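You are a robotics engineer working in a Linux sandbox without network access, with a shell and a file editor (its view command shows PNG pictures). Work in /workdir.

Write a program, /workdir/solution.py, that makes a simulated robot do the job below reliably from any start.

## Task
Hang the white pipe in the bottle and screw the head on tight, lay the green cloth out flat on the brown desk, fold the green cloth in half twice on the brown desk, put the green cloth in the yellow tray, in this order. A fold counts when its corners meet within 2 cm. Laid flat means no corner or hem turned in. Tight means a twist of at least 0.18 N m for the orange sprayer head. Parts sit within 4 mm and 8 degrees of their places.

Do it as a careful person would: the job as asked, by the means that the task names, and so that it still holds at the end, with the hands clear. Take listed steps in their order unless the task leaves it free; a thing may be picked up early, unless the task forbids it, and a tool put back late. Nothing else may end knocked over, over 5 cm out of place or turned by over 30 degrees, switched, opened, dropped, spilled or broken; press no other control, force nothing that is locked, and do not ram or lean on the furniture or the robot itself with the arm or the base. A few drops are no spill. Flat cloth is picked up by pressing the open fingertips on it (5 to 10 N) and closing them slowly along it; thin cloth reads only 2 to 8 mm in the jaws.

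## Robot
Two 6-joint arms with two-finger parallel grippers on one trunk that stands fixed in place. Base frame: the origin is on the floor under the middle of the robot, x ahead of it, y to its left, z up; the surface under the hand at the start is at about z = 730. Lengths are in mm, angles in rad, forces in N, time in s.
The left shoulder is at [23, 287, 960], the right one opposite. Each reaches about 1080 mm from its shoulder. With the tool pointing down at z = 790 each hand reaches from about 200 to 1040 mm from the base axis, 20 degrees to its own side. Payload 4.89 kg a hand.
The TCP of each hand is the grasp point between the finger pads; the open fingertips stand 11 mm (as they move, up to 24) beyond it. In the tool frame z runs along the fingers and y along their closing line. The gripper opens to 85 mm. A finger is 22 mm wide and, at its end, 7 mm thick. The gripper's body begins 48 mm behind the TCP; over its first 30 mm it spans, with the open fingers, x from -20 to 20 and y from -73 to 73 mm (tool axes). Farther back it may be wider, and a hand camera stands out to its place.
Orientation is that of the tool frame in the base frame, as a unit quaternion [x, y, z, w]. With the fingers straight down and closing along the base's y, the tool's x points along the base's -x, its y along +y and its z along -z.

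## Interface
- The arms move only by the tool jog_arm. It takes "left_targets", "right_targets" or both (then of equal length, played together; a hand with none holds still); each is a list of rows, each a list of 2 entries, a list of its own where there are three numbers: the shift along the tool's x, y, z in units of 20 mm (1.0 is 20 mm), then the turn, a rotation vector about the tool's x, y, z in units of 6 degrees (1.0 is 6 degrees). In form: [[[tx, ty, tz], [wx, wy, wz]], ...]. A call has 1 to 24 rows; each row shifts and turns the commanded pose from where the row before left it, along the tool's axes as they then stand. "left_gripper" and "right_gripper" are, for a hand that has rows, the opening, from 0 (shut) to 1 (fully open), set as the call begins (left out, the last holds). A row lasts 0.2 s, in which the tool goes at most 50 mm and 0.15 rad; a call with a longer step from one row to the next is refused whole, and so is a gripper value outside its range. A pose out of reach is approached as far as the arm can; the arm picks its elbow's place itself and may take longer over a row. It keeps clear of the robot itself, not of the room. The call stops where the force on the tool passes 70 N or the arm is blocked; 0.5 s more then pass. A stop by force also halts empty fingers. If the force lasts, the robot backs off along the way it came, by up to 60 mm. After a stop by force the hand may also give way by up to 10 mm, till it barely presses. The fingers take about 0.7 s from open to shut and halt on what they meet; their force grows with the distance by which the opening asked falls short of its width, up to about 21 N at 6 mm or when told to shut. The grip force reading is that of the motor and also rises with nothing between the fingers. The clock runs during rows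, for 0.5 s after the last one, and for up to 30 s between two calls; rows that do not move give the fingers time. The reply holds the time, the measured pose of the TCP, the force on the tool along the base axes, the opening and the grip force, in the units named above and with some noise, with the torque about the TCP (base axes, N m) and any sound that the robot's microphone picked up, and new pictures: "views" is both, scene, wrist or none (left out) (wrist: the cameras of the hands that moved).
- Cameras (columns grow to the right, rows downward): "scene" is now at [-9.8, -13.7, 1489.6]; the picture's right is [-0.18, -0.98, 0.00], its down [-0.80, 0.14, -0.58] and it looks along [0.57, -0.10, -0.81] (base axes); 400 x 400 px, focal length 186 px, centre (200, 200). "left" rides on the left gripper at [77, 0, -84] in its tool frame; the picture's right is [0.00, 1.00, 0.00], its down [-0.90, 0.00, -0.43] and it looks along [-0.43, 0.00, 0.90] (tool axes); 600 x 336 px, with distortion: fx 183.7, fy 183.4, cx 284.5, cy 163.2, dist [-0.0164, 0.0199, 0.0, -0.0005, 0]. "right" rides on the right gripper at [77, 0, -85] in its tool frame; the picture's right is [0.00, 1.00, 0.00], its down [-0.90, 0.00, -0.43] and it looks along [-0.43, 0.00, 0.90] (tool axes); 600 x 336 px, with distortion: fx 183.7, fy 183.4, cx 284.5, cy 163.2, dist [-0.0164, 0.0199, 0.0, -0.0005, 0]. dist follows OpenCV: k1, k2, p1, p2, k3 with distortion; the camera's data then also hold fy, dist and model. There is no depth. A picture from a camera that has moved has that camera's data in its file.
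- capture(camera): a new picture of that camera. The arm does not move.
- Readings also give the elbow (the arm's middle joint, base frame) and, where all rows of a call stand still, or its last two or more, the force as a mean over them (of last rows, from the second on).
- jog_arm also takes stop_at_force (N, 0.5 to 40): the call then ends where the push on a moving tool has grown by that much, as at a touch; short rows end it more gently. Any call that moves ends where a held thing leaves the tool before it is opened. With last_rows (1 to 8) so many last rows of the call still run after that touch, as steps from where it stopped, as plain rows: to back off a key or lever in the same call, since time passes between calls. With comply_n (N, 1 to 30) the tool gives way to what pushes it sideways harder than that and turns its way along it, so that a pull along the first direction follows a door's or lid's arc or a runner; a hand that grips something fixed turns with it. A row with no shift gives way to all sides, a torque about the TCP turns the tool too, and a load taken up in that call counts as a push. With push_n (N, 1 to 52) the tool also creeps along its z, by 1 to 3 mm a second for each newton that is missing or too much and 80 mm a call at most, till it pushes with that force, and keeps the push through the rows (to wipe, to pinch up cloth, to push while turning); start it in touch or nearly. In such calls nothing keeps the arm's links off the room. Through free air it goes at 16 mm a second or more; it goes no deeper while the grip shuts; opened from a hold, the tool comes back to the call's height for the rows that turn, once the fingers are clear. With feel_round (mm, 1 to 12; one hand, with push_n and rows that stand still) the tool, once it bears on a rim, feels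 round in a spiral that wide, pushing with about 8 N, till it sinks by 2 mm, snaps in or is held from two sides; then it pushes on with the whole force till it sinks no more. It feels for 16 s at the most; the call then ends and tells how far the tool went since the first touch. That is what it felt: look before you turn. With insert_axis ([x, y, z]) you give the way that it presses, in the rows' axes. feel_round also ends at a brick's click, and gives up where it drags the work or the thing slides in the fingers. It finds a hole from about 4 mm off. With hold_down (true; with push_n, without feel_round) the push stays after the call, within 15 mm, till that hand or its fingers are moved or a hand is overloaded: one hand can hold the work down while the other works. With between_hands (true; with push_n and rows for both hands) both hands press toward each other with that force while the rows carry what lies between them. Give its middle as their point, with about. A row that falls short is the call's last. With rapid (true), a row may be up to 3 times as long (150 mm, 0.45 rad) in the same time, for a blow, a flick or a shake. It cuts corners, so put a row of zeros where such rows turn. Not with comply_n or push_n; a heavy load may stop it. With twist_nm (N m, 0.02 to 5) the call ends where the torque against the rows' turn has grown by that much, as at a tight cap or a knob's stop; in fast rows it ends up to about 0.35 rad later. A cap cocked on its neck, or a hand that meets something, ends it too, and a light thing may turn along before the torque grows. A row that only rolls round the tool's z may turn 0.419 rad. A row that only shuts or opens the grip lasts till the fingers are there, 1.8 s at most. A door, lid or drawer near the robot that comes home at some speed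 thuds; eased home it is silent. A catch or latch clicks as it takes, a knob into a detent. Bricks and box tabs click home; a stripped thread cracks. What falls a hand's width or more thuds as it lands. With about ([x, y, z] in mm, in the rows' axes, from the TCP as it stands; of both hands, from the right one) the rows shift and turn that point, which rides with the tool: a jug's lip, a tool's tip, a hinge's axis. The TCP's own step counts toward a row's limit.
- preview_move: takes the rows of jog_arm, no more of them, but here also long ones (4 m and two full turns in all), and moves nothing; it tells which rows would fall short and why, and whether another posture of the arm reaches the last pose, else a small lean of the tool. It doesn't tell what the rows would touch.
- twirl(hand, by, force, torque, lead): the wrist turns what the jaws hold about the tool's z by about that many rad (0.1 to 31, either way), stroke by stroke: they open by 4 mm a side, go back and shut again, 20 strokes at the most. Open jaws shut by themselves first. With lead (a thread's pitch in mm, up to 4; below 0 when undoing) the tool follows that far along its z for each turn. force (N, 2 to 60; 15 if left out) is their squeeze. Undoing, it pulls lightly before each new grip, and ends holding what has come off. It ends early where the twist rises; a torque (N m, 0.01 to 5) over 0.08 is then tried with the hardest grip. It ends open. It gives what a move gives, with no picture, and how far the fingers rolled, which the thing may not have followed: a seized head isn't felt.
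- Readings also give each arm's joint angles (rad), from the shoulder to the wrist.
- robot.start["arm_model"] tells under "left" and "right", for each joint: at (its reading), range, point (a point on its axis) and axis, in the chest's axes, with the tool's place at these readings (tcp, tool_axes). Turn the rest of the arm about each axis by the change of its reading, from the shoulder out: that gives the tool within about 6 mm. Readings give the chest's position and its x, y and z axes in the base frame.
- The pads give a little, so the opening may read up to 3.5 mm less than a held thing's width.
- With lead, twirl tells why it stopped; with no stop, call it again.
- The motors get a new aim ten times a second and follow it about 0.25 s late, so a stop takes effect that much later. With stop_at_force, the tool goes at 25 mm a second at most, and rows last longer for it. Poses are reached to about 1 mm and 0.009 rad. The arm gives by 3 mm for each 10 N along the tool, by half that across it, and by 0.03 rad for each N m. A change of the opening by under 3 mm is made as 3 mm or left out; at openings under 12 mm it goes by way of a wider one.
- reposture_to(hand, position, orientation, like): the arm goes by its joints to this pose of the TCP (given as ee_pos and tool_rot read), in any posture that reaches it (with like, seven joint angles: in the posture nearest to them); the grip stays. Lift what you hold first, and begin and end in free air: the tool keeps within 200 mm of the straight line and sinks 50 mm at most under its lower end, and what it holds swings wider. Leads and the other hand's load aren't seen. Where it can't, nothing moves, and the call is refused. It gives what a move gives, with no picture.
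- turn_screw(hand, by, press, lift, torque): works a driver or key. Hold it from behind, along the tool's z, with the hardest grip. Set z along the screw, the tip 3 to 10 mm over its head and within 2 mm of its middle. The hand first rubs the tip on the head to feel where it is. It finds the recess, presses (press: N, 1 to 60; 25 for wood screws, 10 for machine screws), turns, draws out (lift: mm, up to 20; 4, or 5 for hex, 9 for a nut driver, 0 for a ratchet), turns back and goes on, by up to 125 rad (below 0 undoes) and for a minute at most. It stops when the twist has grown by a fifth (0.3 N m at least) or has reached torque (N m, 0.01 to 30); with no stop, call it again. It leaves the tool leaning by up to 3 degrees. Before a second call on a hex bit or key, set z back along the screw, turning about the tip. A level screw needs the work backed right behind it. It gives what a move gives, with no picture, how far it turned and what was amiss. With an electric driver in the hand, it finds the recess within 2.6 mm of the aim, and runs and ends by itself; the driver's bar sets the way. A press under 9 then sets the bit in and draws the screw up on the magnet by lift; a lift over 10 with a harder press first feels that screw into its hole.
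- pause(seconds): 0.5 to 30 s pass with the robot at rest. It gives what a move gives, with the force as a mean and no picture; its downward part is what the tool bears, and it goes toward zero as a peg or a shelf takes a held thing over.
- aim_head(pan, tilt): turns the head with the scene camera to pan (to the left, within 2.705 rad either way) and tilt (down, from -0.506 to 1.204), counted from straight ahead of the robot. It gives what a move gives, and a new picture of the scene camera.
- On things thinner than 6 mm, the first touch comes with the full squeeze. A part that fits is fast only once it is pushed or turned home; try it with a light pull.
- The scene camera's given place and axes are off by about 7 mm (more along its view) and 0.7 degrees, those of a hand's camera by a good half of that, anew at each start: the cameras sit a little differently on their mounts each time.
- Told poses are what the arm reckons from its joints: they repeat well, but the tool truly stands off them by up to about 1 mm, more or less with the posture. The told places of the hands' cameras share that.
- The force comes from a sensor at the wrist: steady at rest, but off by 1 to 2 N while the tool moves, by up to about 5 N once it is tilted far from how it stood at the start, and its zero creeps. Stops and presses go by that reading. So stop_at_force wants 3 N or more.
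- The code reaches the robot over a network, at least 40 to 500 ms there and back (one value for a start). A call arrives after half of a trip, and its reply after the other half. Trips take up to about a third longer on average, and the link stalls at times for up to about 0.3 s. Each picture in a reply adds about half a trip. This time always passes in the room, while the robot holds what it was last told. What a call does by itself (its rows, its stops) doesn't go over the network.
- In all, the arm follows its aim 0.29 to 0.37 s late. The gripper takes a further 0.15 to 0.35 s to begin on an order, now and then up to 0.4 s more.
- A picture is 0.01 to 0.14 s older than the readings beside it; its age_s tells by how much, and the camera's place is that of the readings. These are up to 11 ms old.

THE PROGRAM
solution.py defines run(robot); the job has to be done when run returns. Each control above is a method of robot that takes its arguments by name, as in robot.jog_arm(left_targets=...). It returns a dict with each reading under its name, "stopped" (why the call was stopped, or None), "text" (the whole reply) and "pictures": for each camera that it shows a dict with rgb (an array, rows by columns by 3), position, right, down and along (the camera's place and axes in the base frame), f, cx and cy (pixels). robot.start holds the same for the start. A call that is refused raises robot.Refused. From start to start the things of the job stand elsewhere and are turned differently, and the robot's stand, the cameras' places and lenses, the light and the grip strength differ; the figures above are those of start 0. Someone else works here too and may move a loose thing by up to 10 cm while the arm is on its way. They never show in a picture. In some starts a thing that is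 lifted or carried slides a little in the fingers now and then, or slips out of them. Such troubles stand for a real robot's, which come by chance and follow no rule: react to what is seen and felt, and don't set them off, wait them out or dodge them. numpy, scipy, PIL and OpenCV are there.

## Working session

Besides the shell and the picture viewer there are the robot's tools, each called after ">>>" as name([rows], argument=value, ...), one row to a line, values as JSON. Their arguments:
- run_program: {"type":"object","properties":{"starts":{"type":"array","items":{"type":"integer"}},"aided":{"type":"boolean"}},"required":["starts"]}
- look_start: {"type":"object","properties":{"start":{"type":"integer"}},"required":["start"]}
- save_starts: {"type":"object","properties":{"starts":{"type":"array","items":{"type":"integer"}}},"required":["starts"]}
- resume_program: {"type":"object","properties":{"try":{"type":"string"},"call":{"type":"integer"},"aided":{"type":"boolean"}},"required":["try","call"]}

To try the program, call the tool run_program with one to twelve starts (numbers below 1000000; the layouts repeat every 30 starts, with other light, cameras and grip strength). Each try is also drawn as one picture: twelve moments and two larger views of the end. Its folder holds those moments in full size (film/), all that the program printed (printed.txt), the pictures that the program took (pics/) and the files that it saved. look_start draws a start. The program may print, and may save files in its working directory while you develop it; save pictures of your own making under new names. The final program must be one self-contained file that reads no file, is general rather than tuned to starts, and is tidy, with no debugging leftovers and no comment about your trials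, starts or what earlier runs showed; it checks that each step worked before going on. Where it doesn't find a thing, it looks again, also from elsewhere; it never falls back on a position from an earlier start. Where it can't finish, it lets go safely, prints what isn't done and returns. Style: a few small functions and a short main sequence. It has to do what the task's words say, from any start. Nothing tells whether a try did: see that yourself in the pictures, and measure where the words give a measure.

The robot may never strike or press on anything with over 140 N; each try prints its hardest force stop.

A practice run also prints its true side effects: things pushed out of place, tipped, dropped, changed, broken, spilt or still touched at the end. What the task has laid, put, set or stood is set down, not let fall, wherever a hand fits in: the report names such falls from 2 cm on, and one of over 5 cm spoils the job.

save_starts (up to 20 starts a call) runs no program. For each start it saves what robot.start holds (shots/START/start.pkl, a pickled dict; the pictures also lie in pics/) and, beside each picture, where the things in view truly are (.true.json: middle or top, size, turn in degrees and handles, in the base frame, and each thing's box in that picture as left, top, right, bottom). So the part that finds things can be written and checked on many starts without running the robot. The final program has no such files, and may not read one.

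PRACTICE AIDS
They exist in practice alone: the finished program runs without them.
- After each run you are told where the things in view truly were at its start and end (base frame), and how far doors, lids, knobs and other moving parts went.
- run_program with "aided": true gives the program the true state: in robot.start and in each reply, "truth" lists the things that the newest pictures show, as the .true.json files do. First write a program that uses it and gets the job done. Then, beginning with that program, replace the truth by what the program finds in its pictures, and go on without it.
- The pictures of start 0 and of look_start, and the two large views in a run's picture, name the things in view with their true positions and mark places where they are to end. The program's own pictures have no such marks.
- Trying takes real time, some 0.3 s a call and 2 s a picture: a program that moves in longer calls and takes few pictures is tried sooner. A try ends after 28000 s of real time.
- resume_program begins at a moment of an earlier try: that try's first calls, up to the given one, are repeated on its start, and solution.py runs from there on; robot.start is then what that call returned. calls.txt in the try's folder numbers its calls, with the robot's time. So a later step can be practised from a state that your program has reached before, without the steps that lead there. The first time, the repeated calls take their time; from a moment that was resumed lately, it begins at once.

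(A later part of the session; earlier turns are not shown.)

```bash
cd /workdir/dev; ls; cat core.py
```

```text
base.py
chain.py
cl.py
cloth.py
cloth_old.py
core.py
dbg.py
e1.py
e10.py
e11.py
e12.py
e13.py
e14.py
e15.py
e16.py
e17.py
e18.py
e19.py
e2.py
e20.py
e21.py
e22.py
e23.py
e24.py
e25.py
e3.py
e4.py
e5.py
e6.py
e7.py
e8.py
e9.py
ends.py
kin_test.py
last.sh
lg.sh
mix.py
mk.sh
mont.py
ortho.py
pics.sh
pre.py
see.py
seq.py
sheet.py
t_c.py
t_cal.py
t_cal2.py
t_cal3.py
t_first.py
t_flat.py
t_g.py
t_p.py
tlib.py
top.py
zc.py
from collections import namedtuple
from itertools import combinations

import cv2
import numpy as np
from scipy import ndimage
from scipy.optimize import least_squares
from scipy.spatial.transform import Rotation as Rot

UP = np.array([0.0, 0.0, 1.0])
HANDS = ("left", "right")
SIDE = {"left": 1, "right": -1}
STILL = [[0, 0, 0], [0, 0, 0]]
CAMERA_AT = np.array([77.0, 0.0, -84.5])
CAMERA_PITCH = 0.444


class Trouble(Exception):
    """A step that could not be done."""


def unit(v):
    v = np.asarray(v, float)
    return v / max(np.linalg.norm(v), 1e-9)


def dist(a, b):
    return float(np.linalg.norm(np.subtract(a, b)))


def way(angle):
    return np.array([np.cos(angle), np.sin(angle), 0.0])


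def bearing(v):
    return float(np.arctan2(v[1], v[0]))


def normal(direction):
    return np.cross(UP, direction)


def wrap(angle):
    return (angle + np.pi) % (2 * np.pi) - np.pi


def at(p, z):
    return np.array([p[0], p[1], z], float)


def turn(rotvec):
    return Rot.from_rotvec(rotvec).as_matrix()


def tool_down(heading, lean=(0, 0, 0)):
    """Fingers down, camera side towards `heading`; the wrist then leans over by the level vector `lean` (rad)."""
    return turn(np.cross(UP, lean)) @ np.column_stack([way(heading), -way(heading + np.pi / 2), -UP])


def heading_and_lean(R):
    """The inverse of tool_down."""
    back = -R[:, 2]
    lean = unit(back * [1, 1, 0]) * np.arccos(np.clip(back[2], -1, 1))
    return bearing(turn(-np.cross(UP, lean)) @ R[:, 0]), lean


def posture(hand, p, R):
    """For a tool pose: the arm's stretch, its last two joint angles, and the wrist's and forearm's ends."""
    base = np.array([60.0, 420.0 * SIDE[hand], 960.0])
    wrist = p - 242 * R[:, 2]
    w = wrist - base
    swing = bearing(w) + SIDE[hand] * np.arcsin(min(134 / np.hypot(w[0], w[1]), 1))
    across = way(swing + np.pi / 2)
    link = unit(np.cross(R[:, 2], across))
    forearm = wrist - 100 * link + 127 * SIDE[hand] * across
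    roll = np.arctan2(np.cross(-link, R[:, 0]) @ R[:, 2], -link @ R[:, 0])
    return dist(forearm, base), np.arccos(np.clip(R[:, 2] @ across, -1, 1)), roll, wrist, forearm


def reachable(hand, p, R):
    stretch, bend, roll, _, _ = posture(hand, p, R)
    return 230 < stretch < 800 and 0.3 < bend < np.pi - 0.3 and abs(roll) < 2.9


def glide(hand, start, end, n):
    """n poses from start to end, rolling the way that keeps the wrist inside its range."""
    (p0, R0), (p1, R1) = start, end
    (h0, lean0), (h1, lean1) = heading_and_lean(R0), heading_and_lean(R1)
    roll = posture(hand, p0, R0)[2] - posture(hand, p1, R1)[2]
    h1 = h0 + roll + wrap(h1 - h0 - roll)
    return [(p0 + (p1 - p0) * s, tool_down(h0 + (h1 - h0) * s, lean0 + (lean1 - lean0) * s))
            for s in np.arange(1, n + 1) / n]


def to_rows(start, poses):
    rows = []
    for (p0, R0), (p1, R1) in zip([start] + poses, poses):
        rows.append([(R0.T @ (p1 - p0) / 20).tolist(),
                     (Rot.from_matrix(R0.T @ R1).as_rotvec(degrees=True) / 6).tolist()])
    return rows


class Rig:
    """The robot with its newest readings, moved by poses in the base frame."""

    def __init__(self, robot):
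        self.robot = robot
        self.now = robot.start
        self.camera_shift = {hand: np.zeros(3) for hand in HANDS}

    def pose(self, hand):
        return np.array(self.now[hand + "_ee_pos"]), Rot.from_quat(self.now[hand + "_tool_rot"]).as_matrix()

    def width(self, hand):
        return self.now[hand + "_width"]

    def force(self, hand):
        return np.array(self.now[hand + "_ft_force"])

    def jog(self, rows, grip=None, **options):
        """Plays {hand: rows}; tells whether they ran to their end."""
        for hand, mm in (grip or {}).items():
            options[hand + "_gripper"] = float(np.clip(mm / 85, 0, 1))
        for first in range(0, len(next(iter(rows.values()))), 24):
            targets = {hand + "_targets": r[first:first + 24] for hand, r in rows.items()}
            self.now = self.robot.jog_arm(**targets, **options)
            if self.now["stopped"]:
                return False
        return True

    def travel(self, routes, step=40, grip=None, **options):
        """Moves the hands together through {hand: [(position, rotation or None), ...]}."""
        poses = {hand: [self.pose(hand)] for hand in routes}
        for goals in zip(*routes.values()):
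            legs, n = {}, 1
            for hand, (p, R) in zip(routes, goals):
                start = poses[hand][-1]
                legs[hand] = start, (np.asarray(p, float), start[1] if R is None else R)
                probe = np.array(to_rows(start, glide(hand, *legs[hand], 12)))
                shift, spin = 12 * np.linalg.norm(probe, axis=2).max(axis=0)
                n = max(n, int(np.ceil(max(shift * 20 / step, spin / 1.35))))
            for hand in routes:
                poses[hand] += glide(hand, *legs[hand], n)
        return self.jog({hand: to_rows(p[0], p[1:]) for hand, p in poses.items()}, grip, **options)

    def go(self, hand, p, R=None, grip=None, **options):
        return self.travel({hand: [(p, R)]}, grip=None if grip is None else {hand: grip}, **options)

    def shift(self, hand, by, **options):
        return self.go(hand, self.pose(hand)[0] + by, **options)

    def settle(self, hand, p, R, grip=None):
        """Goes to a pose and takes out what is left of the error."""
        self.go(hand, p, R, grip)
        self.go(hand, p, R)

    def grip(self, hand, mm, rows=1, **options):
        self.jog({hand: [STILL] * rows}, {hand: mm}, **options)
        return self.width(hand)

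    def look(self, hand):
        p, R = self.pose(hand)
        view = View(self.robot.capture(camera=hand)["pictures"][hand], R @ self.camera_shift[hand])
        for part in gripper_parts(self.width(hand)):
            view.hide(p + part @ R.T)
        return view

    def look_from(self, hand, eye, heading, pitch=0.0, grip=None):
        self.go(hand, *camera_pose(eye, heading, pitch), grip=grip)
        return self.look(hand)


def gripper_parts(opening):
    """Corner points of both fingers and the palm (tool frame)."""
    y, tip = opening / 2, 25 - 14 * (opening / 85) ** 3
    finger = np.array([[x, a, z] for x in (-14, 14) for a, z in
                       ((y - 2, tip), (y + 11, tip), (y + 40, tip - 52), (80, -62), (y - 4, -45))])
    return finger, finger * [1, -1, 1], lattice([-38, 38], [-45, 45], [-55, -70])


def camera_pose(eye, heading, pitch=0.0):
    """The tool pose that puts its camera at `eye`, looking `pitch` away from straight down."""
    R = tool_down(heading, way(heading) * (pitch - CAMERA_PITCH))
    return np.asarray(eye, float) - R @ CAMERA_AT, R


class View:
    """A picture and the geometry of its camera."""

    def __init__(self, picture, shift=0.0):
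        self.rgb = np.asarray(picture["rgb"])
        self.eye = np.array(picture["position"], float) + shift
        self.axes = np.array([picture["right"], picture["down"], picture["along"]], float)
        f = picture["f"]
        self.K = np.array([[f, 0, picture["cx"]], [0, picture.get("fy", f), picture["cy"]], [0, 0, 1]])
        self.lens = np.array(picture.get("dist", np.zeros(5)), float)
        self.clear = np.ones(self.rgb.shape[:2], np.float32)

    def pixels(self, points):
        c = (np.asarray(points, float) - self.eye) @ self.axes.T
        depth = np.maximum(c[..., 2], 1e-3)
        x, y = c[..., 0] / depth, c[..., 1] / depth
        k1, k2, p1, p2, k3 = self.lens
        r2 = np.minimum(x * x + y * y, 5.0)
        gain = 1 + r2 * (k1 + r2 * (k2 + r2 * k3))
        x, y = x * gain + 2 * p1 * x * y + p2 * (r2 + 2 * x * x), y * gain + p1 * (r2 + 2 * y * y) + 2 * p2 * x * y
        return np.stack([self.K[0, 0] * x + self.K[0, 2], self.K[1, 1] * y + self.K[1, 2]], -1)

    def hide(self, points):
        cv2.fillConvexPoly(self.clear, cv2.convexHull(self.pixels(points).astype(np.int32)), 0)

    def rays(self, pixels):
        xy = cv2.undistortPoints(np.asarray(pixels, float).reshape(-1, 1, 2), self.K, self.lens)[:, 0]
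        return np.column_stack([xy, np.ones(len(xy))]) @ self.axes

    def on_plane(self, pixels, z):
        rays = self.rays(pixels)
        return self.eye + rays * ((z - self.eye[2]) / rays[:, 2])[:, None]

    def sample(self, points, image=None):
        uv = np.clip(self.pixels(points), -1e4, 1e4).astype(np.float32)
        return cv2.remap(self.rgb if image is None else image, uv[..., 0], uv[..., 1], cv2.INTER_LINEAR)
```

```bash
cd /workdir/dev; cat see.py; cat cloth.py
```

```text
# ---- Seeing

DESK = 730.0


def smooth(image, sigma):
    return cv2.GaussianBlur(np.asarray(image, np.float32), (0, 0), sigma)


def disc(radius):
    return cv2.getStructuringElement(cv2.MORPH_ELLIPSE, (2 * radius + 1,) * 2)


def lattice(*axes):
    return np.stack(np.meshgrid(*axes, indexing="ij"), -1).reshape(-1, len(axes))


def climb(score, start, steps, rounds=4):
    """The parameters near `start` with the best score; `score` rates many rows of parameters at once."""
    best, steps = np.array(start, float), np.array(steps, float)
    for _ in range(rounds):
        trials = best + lattice(*[np.arange(-3, 4)] * len(best)) * steps
        scores = score(trials)
        best, steps = trials[np.argmax(scores)], steps / 2.5
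    return best, float(scores.max())


def finger_outline(margin):
    """Points along the edges of both open finger pads, `margin` outside them (tool frame)."""
    x, y, z = 11 + margin, 42.5 - margin, 7.5 + margin
    edges = [([x, 44, z], [x, 47.5, z]), ([9, y, z], [-9, y, z]), ([-x, y, 5], [-x, y, -19])]
    half = np.vstack([np.linspace(a, b, 10) for a, b in edges])
    return np.vstack([half, half * [1, -1, 1]])


def camera_error(view, p, R):
    """How far the camera sits off its told place (tool frame), from where the open fingers show."""
    light = np.log(smooth(view.rgb.mean(2), 0.6) + 8)

    def contrast(shifts, margin=0.7, cap=2.0):
        outer, inner = (view.sample(p + (finger_outline(m) - shifts[:, None]) @ R.T, light) for m in (margin, -margin))
        return np.minimum(outer - inner, cap).mean(1)

    trials = lattice(np.arange(-11, 12), np.arange(-11, 12), np.arange(-18, 19, 1.5))
    return climb(contrast, trials[np.argmax(contrast(trials, 1.2, 0.5))], [0.5, 0.5, 0.8])[0]


class Plan:
    """A level square of the room as a view shows it from above; rows run along x, columns along y."""

    def __init__(self, view, centre, half, z, pitch):
        self.origin, self.pitch = at(centre, z) - [half, half, 0], pitch
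        n = int(2 * half / pitch) + 1
        self.points = self.place(np.indices((n, n)).transpose(1, 2, 0))
        self.rgb = view.sample(self.points).astype(np.float32)
        self.seen = view.sample(self.points, view.clear) > 0.99

    def place(self, cells):
        cells = np.asarray(cells, float)
        return self.origin + np.concatenate([cells, 0 * cells[..., :1]], -1) * self.pitch

    def read(self, image, points):
        cells = (np.asarray(points)[..., :2] - self.origin[:2]) / self.pitch
        return ndimage.map_coordinates(image, np.moveaxis(cells, -1, 0), order=1, output=np.float32)


def placed(shape, poses):
    """The flat points of `shape` moved by each of the poses (x, y, angle)."""
    c, s = np.cos(poses[:, 2:3]), np.sin(poses[:, 2:3])
    u, v = np.transpose(shape)[:2]
    return np.stack([poses[:, :1] + c * u - s * v, poses[:, 1:2] + s * u + c * v], -1)


def likeness(samples, pattern):
    """The correlation of each row of samples with a pattern."""
    samples = samples - samples.mean(-1, keepdims=True)
    return samples @ unit(pattern - pattern.mean()) / (np.linalg.norm(samples, axis=-1) + 1e-6)


Corner = namedtuple("Corner", "fit place sides")
Box = namedtuple("Box", "middle ahead left depth width")


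class Cloth:
    """The cloth as one view shows it: the desk points it covers, and those of its own corners that lie open."""

    def __init__(self, view, around):
        self.plan = plan = Plan(view, around, 330, DESK + 2, 2.0)
        rgb = smooth(plan.rgb, 0.5) + 4
        green, blue = np.log(rgb[..., 1] / rgb[..., 0]), np.log(rgb[..., 2] / rgb[..., 0])
        plain = plan.seen & (green < np.median(green[plan.seen]))
        green, blue = green - np.median(green[plain]), blue - np.median(blue[plain])
        green = (green - 0.6 * np.maximum(smooth(blue, 1), 0)) * plan.seen
        strong = smooth(green, 1.5) > 0.15
        self.found = strong.sum() > 150
        if self.found:
            self.green = green / np.percentile(green[strong], 80)
            self.mask = self.outline()
            self.points = plan.place(np.argwhere(self.mask))
            self.middle = self.points.mean(0)
            self.hull = cv2.convexHull(self.points[:, :2].astype(np.float32))

    def outline(self):
        mask = cv2.morphologyEx((smooth(self.green, 0.7) > 0.3).astype(np.uint8), cv2.MORPH_CLOSE, disc(3))
        labels, n = ndimage.label(mask)
        weight = ndimage.sum(self.green > 0.6, labels, np.arange(1, n + 1))
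        near = np.unique(labels[ndimage.distance_transform_edt(labels != 1 + np.argmax(weight)) < 42])
        mask = np.isin(labels, [k for k in near if k and weight[k - 1] > 15]).astype(np.uint8)
        return cv2.morphologyEx(mask, cv2.MORPH_CLOSE, disc(36))

    def corner_fit(self, poses, mirror):
        """How well the plaid fits a corner at each pose, the angle being that of the short side."""
        inside = lattice(np.arange(2, 48, 3.0), np.arange(2, 50, 3.0))
        rim = np.array([p for a in range(-8, 45, 6) for b in (-5, -11) for p in ((a, b), (b, a))])
        u, v = inside.T
        plaid = 0.7 * np.cos(2 * np.pi * (u - 15.5) / 16.3) * (u > 6) - np.cos(2 * np.pi * (v - 1.5) / 13.5)
        cloth, desk = (self.plan.read(self.green, placed(s * [1, mirror], poses)) for s in (inside, rim))
        return likeness(cloth, plaid) - 2 * np.maximum(desk - 0.1, 0).mean(1)

    def corners(self):
        """The open corners, best first, each with the ways along its short and its long side."""
        found = []
        edge = max(cv2.findContours(self.mask, cv2.RETR_EXTERNAL, cv2.CHAIN_APPROX_NONE)[0], key=len)
        for point in self.plan.place(cv2.approxPolyDP(edge, 4, True)[:, 0, ::-1]):
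            near = self.points[np.linalg.norm(self.points - point, axis=1) < 35]
            if len(near) > 420:
                continue
            for mirror in (1, -1):
                angle = bearing(near.mean(0) - point) - mirror * np.pi / 4
                trials = [*point[:2], angle] + lattice(*[np.arange(-12, 13, 3)] * 2, np.arange(-0.5, 0.55, 0.125))
                start = trials[np.argmax(self.corner_fit(trials, mirror))]
                pose, fit = climb(lambda poses: self.corner_fit(poses, mirror), start, [0.8, 0.8, 0.03], 1)
                corner = Corner(fit, at(pose, DESK), (way(pose[2]), way(pose[2] + mirror * np.pi / 2)))
                if not self.surrounds(corner.place + 15 * corner.sides[0] - 25 * corner.sides[1]):
                    found.append(corner)
        found.sort(key=lambda corner: -corner.fit)
        return [c for k, c in enumerate(found) if c.fit > 0.3 and all(dist(c.place, b.place) > 35 for b in found[:k])]

    def surrounds(self, point):
        return cv2.pointPolygonTest(self.hull, (float(point[0]), float(point[1])), False) > 0

    def tip(self, direction):
        """The outermost point of the cloth in a direction, and the way from there into the cloth."""
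        reach = self.points @ direction
        tip = self.points[reach > reach.max() - 2].mean(0)
        return tip, unit(self.points[np.linalg.norm(self.points - tip, axis=1) < 45].mean(0) - tip)

    def box(self):
        """The smallest rectangle round the cloth."""
        centre, (depth, width), degrees = cv2.minAreaRect(self.hull)
        ahead = way(np.radians(degrees))
        if abs(ahead[0]) < abs(ahead[1]):
            ahead, depth, width = normal(ahead), width, depth
        ahead = ahead * np.sign(ahead[0])
        return Box(at(centre, DESK), ahead, normal(ahead), depth, width)

    def gaps(self):
        """How far the cloth stays from each corner of its box."""
        return [np.linalg.norm(self.points[:, :2] - p, axis=1).min() for p in cv2.boxPoints(cv2.minAreaRect(self.hull))]

    def area(self):
        return len(self.points) * self.plan.pitch ** 2


# ---- The cloth

SIDES = (276.0, 314.0)
TOUCH = DESK + 25
X, Y = way(0), way(np.pi / 2)
PARK = {"left": ([430, 480, 1100], tool_down(np.pi)), "right": ([430, -300, 1100], tool_down(np.pi))}


def across(direction, prefer=np.pi):
    """The tool rotation whose jaws close along a level direction."""
    heading = bearing(direction) + np.pi / 2
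    return tool_down(min((heading, heading + np.pi), key=lambda h: abs(wrap(h - prefer))))


def turned(R, was, becomes):
    return turn(UP * wrap(bearing(becomes) - bearing(was))) @ R


def survey(rig, around, height=420, hand="left"):
    return Cloth(rig.look_from(hand, at(around, DESK + height), np.pi, 0.25, grip=85), around)


def touch_down(rig, spots, opening):
    """Sets the fingertips on the cloth at {hand: (point, rotation)}."""
    rig.travel({h: [(at(rig.pose(h)[0], max(rig.pose(h)[0][2], 860)), None), (at(p, 860), R), (at(p, TOUCH + 22), R)]
                for h, (p, R) in spots.items()}, grip={h: opening for h in spots})
    for hand, (p, R) in spots.items():
        rig.go(hand, at(p, TOUCH - 12), R, step=4, stop_at_force=4)


def lift(rig, hands, height=90):
    rig.travel({h: [(rig.pose(h)[0] + height * UP, None)] for h in hands})


def drag(rig, spots, by):
    """Slides the cloth along the desk under the shut fingers."""
    touch_down(rig, spots, 0)
    rig.travel({h: [(rig.pose(h)[0] + by, None)] for h in spots}, step=12, push_n=4)
    lift(rig, spots)


def pinch(rig, hand, p, R, opening=42, press=7):
    """Pinches up the cloth; tells whether the hand holds it."""
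    touch_down(rig, {hand: (p, R)}, opening)
    rig.grip(hand, 0, 5, push_n=press)
    rig.go(hand, rig.pose(hand)[0] + 8 * UP, grip=0, step=4)
    return rig.width(hand) > 0.5


def let_go(rig, hands, opening=50):
    rig.jog({h: [STILL] * 2 for h in hands}, {h: opening for h in hands})
    lift(rig, hands)


def trail(rig, y, R):
    """Lets the cloth hang from the left hand and draws it out along the desk."""
    path = [(-150, 430), (-130, 380), (30, 275), (160, 140), (235, 40)]
    rig.travel({"left": [(at(rig.pose("left")[0], 900), None)] + [([510, y + s, TOUCH + z], R) for s, z in path]}, step=28)


def hold_up(rig, turns, middle, span):
    """Lifts the cloth with both hands to `middle` and pulls it taut along y, by `span` at most; tells the span."""
    (left, _), (right, _) = starts = [rig.pose(h) for h in HANDS]
    half, centre = min(dist(left, right), span) * 0.47, (left + right) / 2
    swing, routes = bearing(left - right), {}
    for hand, start in zip(HANDS, starts):
        routes[hand] = [(at(centre, 0.3 * centre[2] + 0.7 * middle[2]) + SIDE[hand] * half * way(swing), None)]
        for s, (p, R) in zip((1 / 3, 2 / 3, 1), glide(hand, (at(centre, middle[2]), start[1]), (middle, turns[hand]), 3)):
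            routes[hand].append((p + SIDE[hand] * half * way(swing + s * wrap(np.pi / 2 - swing)), R))
    rig.travel(routes, step=25)
    if not rig.travel({h: [(middle + SIDE[h] * span / 2 * Y, None)] for h in HANDS}, step=3, stop_at_force=3):
        span = dist(rig.pose("left")[0], rig.pose("right")[0]) - 6
        rig.travel({h: [(middle + SIDE[h] * span / 2 * Y, None)] for h in HANDS})
    return span


def swing_rows(length):
    return np.array([(-145, 0), (140, -50), (105, -105), (80, -110), (40, -30)]) * [min(1, length / 220 + 0.1), (length - 5) / 295]


def fling(rig, hands, direction, length):
    """Swings the hanging cloth down so that it lands stretched out behind the hands."""
    ends = {h: at(rig.pose(h)[0] + (swing_rows(length)[:, 0].sum() + 30) * direction, TOUCH + 4) for h in hands}
    rig.jog({h: [[(rig.pose(h)[1].T @ (s * direction + z * UP) / 20).tolist(), [0, 0, 0]] for s, z in swing_rows(length)] for h in hands},
            rapid=True)
    rig.travel({h: [(p - 8 * direction + 5 * UP, None), (p, None)] for h, p in ends.items()}, step=15)


def fling_both(rig, y, turns, span, length, ahead, end=None):
    end = end or (740 if ahead > 0 else 380)
    span = hold_up(rig, turns, np.array([end - ahead * (swing_rows(length)[:, 0].sum() + 30), y, TOUCH + length + 30]), span)
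    log('span', span)
    fling(rig, HANDS, ahead * X, length)
    return span


def hem_spot(cloth, corner, k, gap):
    """The place to pinch a corner's side k, `gap` from the corner, and how far the hem strays from that side."""
    along, inward = corner.sides[k], corner.sides[1 - k]
    offsets = cloth.points - corner.place
    stray = []
    for s in (gap - 18, gap, gap + 18):
        depth = offsets[abs(offsets @ along - s) < 4] @ inward
        stray.append(depth.min() if len(depth) else 99)
    return corner.place + gap * along + (np.clip(stray[1], -15, 15) + 15) * inward, np.abs(stray).max()


def open_edges(corners):
    """The pairs of corners that share a side, best first: (corner for the left hand, for the right, side)."""
    pairs = []
    for pair in combinations([c for c in corners if c.fit > 0.5], 2):
        a, b = sorted(pair, key=lambda c: -c.place[1])
        chord = b.place - a.place
        for k in (0, 1):
            straight = min(a.sides[k] @ unit(chord), -b.sides[k] @ unit(chord))
            if straight > 0.8 and -60 < np.linalg.norm(chord) - SIDES[k] < 20 and a.sides[1 - k] @ b.sides[1 - k] > 0:
                pairs.append((a.fit + b.fit + straight + 0.3 * abs(unit(chord)[1]), (a, b, k)))
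    return [pair for _, pair in sorted(pairs, key=lambda pair: -pair[0])]
```

```bash
cd /workdir/dev; cat e25.py; cat dbg.py pre.py
```

```text
def show(cs): log('corners', *[np.r_[c.fit * 100, c.place[:2], np.cross(*c.sides)[2]].round().astype(int) for c in cs])
def TK(robot): return np.array(robot.truth['green cloth']['own_corners'])
def which(robot, p): return int(np.argmin(np.linalg.norm(TK(robot)[:, :2] - p[:2], axis=1)))
def handed(c): return np.cross(*c.sides)[2] > 0
V = {}

def pinch_corner(rig, hand, c, k, prefer=np.pi):
    j = 1 - k
    return pinch(rig, hand, c.place + 18 * (c.sides[0] + c.sides[1]), across(c.sides[j], prefer))

def take_tip(rig, cloth):
    tip, inward = cloth.tip(unit([.4, 1, 0]))
    drag(rig, {'left': (tip + 4 * inward, across(inward))}, -75 * inward)
    cloth = survey(rig, tip - 35 * inward, 260); cs = cloth.corners(); show(cs)
    tip, inward = cloth.tip(-inward)
    for c in cs:
        if c.fit > 0.5 and dist(c.place, tip) < 30:
            log('! clean'); return pinch_corner(rig, 'left', c, 1), unit(sum(c.sides)), handed(c)
    return pinch(rig, 'left', tip + 16 * inward, across(inward)), inward, None

def unfurl(rig, y, cloth):
    held, inward, face = take_tip(rig, cloth)
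    R0 = rig.pose('left')[1]; trailed = False; ways = [-Y, -Y + 2 * X, -Y - 2 * X]
    for step in range(7):
        if rig.width('left') < .4: return
        if not trailed:
            rig.go('right', *PARK['right'])
            trail(rig, y + 30, turned(R0, inward, ways[step // 2 % 3]))
        trailed = not trailed
        cloth = survey(rig, [510, y - 40, 0], 330 if trailed else 400, 'right')
        A = at(rig.pose('left')[0], DESK); cs = [c for c in cloth.corners() if c.fit > .5 and dist(c.place, A) > 190]; show(cs)
        near = [(c, k) for c in cs if c.fit > 0.55 for k in (0, 1) if dist(A, c.place) < SIDES[k] + 5 and c.sides[k] @ unit(A - c.place) > (0.7 if handed(c) == (not face) and face is not None else 0.9)]
        if near:
            c, k = near[0]; log('! B%d/%d' % (which(rig.robot, c.place), k))
            if pinch_corner(rig, 'right', c, k):
                ahead = np.sign(np.cross(c.sides[k], c.sides[1 - k])[2])
                span = fling_both(rig, y, {'left': turned(R0, inward, -Y - ahead * X), 'right': turned(rig.pose('right')[1], c.sides[k], Y)}, SIDES[k] + 10, SIDES[1 - k] - 15, ahead)
                if span < SIDES[k] - 25 and rig.width('right') > .4: return ahead
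                trailed = True
            let_go(rig, ['right'])
        elif trailed:
            hems = sorted([(*hem_spot(cloth, c, k, 70), c, k) for c in cs if dist(c.place, A) > 280 for k in (0, 1)], key=lambda o: o[1])
            if hems and hems[0][1] < 14:
                p, _, c, k = hems[0]; e, n = c.sides[k], c.sides[1 - k]; log('! hem%d/%d' % (which(rig.robot, c.place), k))
                ahead = -np.sign(np.cross(e, n)[2]) * -1; n = n + 0.5 * e
            else:
                tip, n = cloth.tip(-Y); e = normal(n); p = tip + 45 * n; ahead = 1; log('! tip')
            if pinch(rig, 'right', p, across(e)):
                fling_both(rig, y, {'left': turned(R0, inward, -Y), 'right': turned(rig.pose('right')[1], n, Y)}, 380, 245, ahead, 550 + 140 * ahead)
            let_go(rig, ['right'])

def spread(rig, y, a, b, k):
    if all(pinch_corner(rig, h, c, k, np.pi - SIDE[h] * .5) for h, c in zip(HANDS, (a, b))):
        ahead = np.sign(np.cross(b.sides[k], b.sides[1 - k])[2])
        fling_both(rig, y, {h: turned(rig.pose(h)[1], c.sides[k], -SIDE[h] * Y) for h, c in zip(HANDS, (a, b))}, SIDES[k] - 38, SIDES[1 - k] - 15, ahead)
        return ahead

def report(cloth):
    b = cloth.box(); log('! [%dx%d g%d a%d]' % (b.depth, b.width, max(cloth.gaps()), cloth.area() / SIDES[0] / SIDES[1] * 100))

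def lies_flat(cloth, slack=0):
    b = cloth.box()
    return min(b.depth, b.width) > 267 - slack and max(b.depth, b.width) > 305 - slack and max(cloth.gaps()) < 17 + slack and cloth.area() > 0.89 * SIDES[0] * SIDES[1] - 300 * slack

def lay_flat(rig, y, cloth):
    for n in range(4):
        cs = cloth.corners(); show(cs); edges = open_edges(cs)
        ahead = spread(rig, y, *edges[0]) if edges and cloth.area() > 30000 else unfurl(rig, y, cloth)
        let_go(rig, HANDS); rig.go('right', *PARK['right'])
        cloth = survey(rig, [530, y, 0], 440); report(cloth)
        if ahead and lies_flat(cloth, 22):
            b = cloth.box()
            drag(rig, {h: (b.middle - ahead * (b.depth / 2 - 20) * b.ahead + SIDE[h] * (b.width / 2 - 22) * b.left, tool_down(np.pi)) for h in HANDS}, -ahead * 50 * b.ahead)
            rig.go('right', *PARK['right'])
            cloth = survey(rig, b.middle - ahead * 50 * b.ahead - 30 * X, 440); report(cloth)
        if lies_flat(cloth, n): return cloth, ahead

def pairs(robot):
    K = TK(robot); return [int(dist(K[i], K[j])) for i, j in combinations(range(4), 2)]

def fold_once(rig, y, cloth, ahead):
    b = cloth.box()
    for h in HANDS:
        if not pinch(rig, h, b.middle + SIDE[h] * (b.width / 2 - 14) * b.left, across(b.ahead, SIDE[h] * np.pi / 2)): log('! empty')
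    fling_both(rig, y, {h: turned(rig.pose(h)[1], b.ahead, X) for h in HANDS}, b.width - 30, b.depth / 2 - 15, ahead, 540 + 70 * ahead)
    let_go(rig, HANDS, 35); rig.go('right', *PARK['right'])
    cloth = survey(rig, [520, y, 0], 330); report(cloth); log('! F1', sorted(pairs(rig.robot))[:2])
    return cloth

def fold_twice(rig, y, cloth):
    b = cloth.box(); F = V['F']; length = b.width / 2 - 15
    if F < 2:
        for h in HANDS:
            out = SIDE[h] * b.ahead
            pinch(rig, h, b.middle + (b.depth / 2 - 17) * out, tool_down(bearing(-b.ahead), 0.38 * out), [42, 60][F], 10)
        fling_both(rig, y, {h: turned(rig.pose(h)[1], b.ahead, Y) for h in HANDS}, b.depth - 35, length, -1, 480)
        let_go(rig, HANDS, 35); rig.go('right', *PARK['right'])
    else:
        pinch(rig, 'left', b.middle, across(b.left), 60, 10)
        rig.travel({'left': [(at(b.middle, TOUCH + length + 30), None), ([670, y, TOUCH + length + 30], turned(rig.pose('left')[1], b.ahead, Y))]}, step=20)
        fling(rig, ['left'], -X, length)
        let_go(rig, ['left'], 35)
    cloth = survey(rig, [530, y, 0], 300); report(cloth); log('! F2', pairs(rig.robot))
    return cloth

def transfer(rig, y, cloth, T):
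    b = cloth.box()
    if T == 1:
        pinch(rig, 'left', b.middle - (b.depth / 2 - 22) * b.ahead, tool_down(bearing(b.left), -0.15 * b.ahead), 60, 10)
        length = b.depth - 20
        rig.travel({'left': [(at(b.middle, TOUCH + length), None), ([670, y, TOUCH + length + 30], tool_down(np.pi / 2))]}, step=20)
        fling(rig, ['left'], -X, length)
        let_go(rig, ['left'], 50)
    else:
        p = b.middle - (T == 2) * (b.depth / 2 - 45) * b.ahead
        pinch(rig, 'left', p, across(b.left), 66, 10)
        rig.travel({'left': [(at(p, 950), None), (at(p + 80 * X, 950), None), (at(p, TOUCH + 25), None)]}, step=20)
        rig.go('left', at(p, TOUCH - 5), step=4, stop_at_force=4)
        rig.grip('left', 70, 4, push_n=4); lift(rig, ['left'])
    cloth = survey(rig, [530, y, 0], 300); report(cloth); log('! T%d' % T, pairs(rig.robot))
    return cloth

def run(robot):
    robot, rig = begin(robot); y = work_y(robot); V.update(F=layout(robot) % 3); log('!', V)
    done = lay_flat(rig, y, survey(rig, np.array(robot.truth['green cloth']['centre']), 280))
    if done:
        cloth = fold_once(rig, y, done[0], done[1] or 1)
        cloth = fold_twice(rig, y, cloth)
        for n in range(3): cloth = transfer(rig, y, cloth, (layout(robot) // 3 + n) % 3)
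import pickle, os, sys, time, traceback
def things(r):
    return {x['name']: x for x in r.get('truth') or []}
def fmt(x):
    if isinstance(x, np.ndarray): return str(np.round(x, 1).tolist())
    if isinstance(x, (float, np.floating)): return '%.2f' % x
    return str(x)
def log(*a):
    with open('log.txt', 'a') as f: print(*[fmt(x) for x in a], file=f)
def extra(r):
    return [l[:200] for l in r['text'].split('\n') if not l.startswith(('left_', 'right_', 'chest', 'head pan', 't:', 'right joints', 'left joints', 'stops so far'))]
def truth_line(r):
    T = things(r); out = []
    for k in ('small bottle', 'suction pipe', 'orange sprayer head', 'yellow tray'):
        if k in T: out.append('%s %s y%d t%d' % (k.split()[-1], [int(v) for v in T[k]['centre']], T[k]['yaw'], T[k]['tilt']))
    c = T.get('green cloth')
    if c: out.append('cloth %s %.2f top %d' % ([[int(v) for v in p] for p in c['own_corners']], c['lies_open'], c['top_z']))
    return out
class Spy:
    def __init__(s, robot):
        s.r = robot; s.start = robot.start; s.Refused = robot.Refused; s.n = 0; s.seen = {}; s.last = robot.start; s.truth = things(robot.start)
    def __getattr__(s, name):
        def call(**kw):
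            r = getattr(s.r, name)(**kw); s.n += 1
            f = sys._getframe(1); who = []
            while f is not None:
                if f.f_code.co_filename.endswith('solution.py') and f.f_code.co_name not in ('jog', 'travel', 'go', 'shift', 'run', 'look', 'main', '<listcomp>'): who.append(f.f_code.co_name)
                f = f.f_back
            who = '<'.join(who[:3])
            s.truth.update(things(r))
            if name == 'capture':
                cam = kw['camera']
                pickle.dump(dict(pic=r['pictures'][cam], truth=things(r), who=who, cam=cam, **({'shift': s.rig.camera_shift[cam]} if getattr(s.__dict__.get('rig'), 'camera_shift', {}).get(cam, np.zeros(1)).any() else {}), now={k: v for k, v in s.last.items() if k.startswith(('left_', 'right_'))}), open('c%03d.pkl' % s.n, 'wb'))
                log('#%d' % s.n, 'capture', cam, who)
            elif 't' in r and 'left_ee_pos' in r:
                s.last = r
                hs = [h for h in HANDS if h + '_targets' in kw or kw.get('hand') == h]
                log('#%d' % s.n, 't%.0f' % r['t'], who, {k: v for k, v in kw.items() if not k.endswith('_targets')} or '', *['%s %s F%s Tz%.2f w%.1f g%.0f' % (h[0], r[h + '_ee_pos'], [round(v) for v in r[h + '_ft_force']], r[h + '_torque'][2], r[h + '_width'], r[h + '_grasp_force']) for h in hs], *extra(r))
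            else: log('#%d' % s.n, name, who, r['text'][:300].replace('\n', ' | '))
            new = [l for l in truth_line(r) if s.seen.get(l.split()[0]) != l]
            for l in new: s.seen[l.split()[0]] = l
            if new: log('      =', *new)
            return r
        return call

def begin(robot):
    robot = Spy(robot); rig = Rig(robot); robot.rig = rig
    if 'left' in robot.start.get('pictures', {}) and robot.start['t'] == 0:
        for h in HANDS: rig.camera_shift[h] = camera_error(View(robot.start['pictures'][h]), *rig.pose(h))
    else:
        for h in HANDS:
            if rig.width(h) > 80: rig.camera_shift[h] = camera_error(rig.look(h), *rig.pose(h))
    log('shift', *rig.camera_shift.values())
    return robot, rig
def work_y(robot):
    t = robot.truth['yellow tray']; a = np.radians(t['yaw'])
    return max(t['centre'][1] + 135 * abs(np.sin(a)) + 113 * abs(np.cos(a)) + 210, 70)
LAY = [(594,196),(634,144),(540,185),(583,212),(713,280),(691,148),(584,294),(571,212),(707,222),(602,219),(635,299),(595,271),(639,293),(632,118),(648,342),(657,351),(589,209),(645,240),(617,284),(713,117),(683,246),(615,275),(502,239),(662,330),(652,204),(691,235),(582,201),(584,170),(624,182),(563,337)]
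def layout(robot):
    c = robot.truth['green cloth']['centre']
    return int(np.argmin([dist(c[:2], p) for p in LAY]))
```

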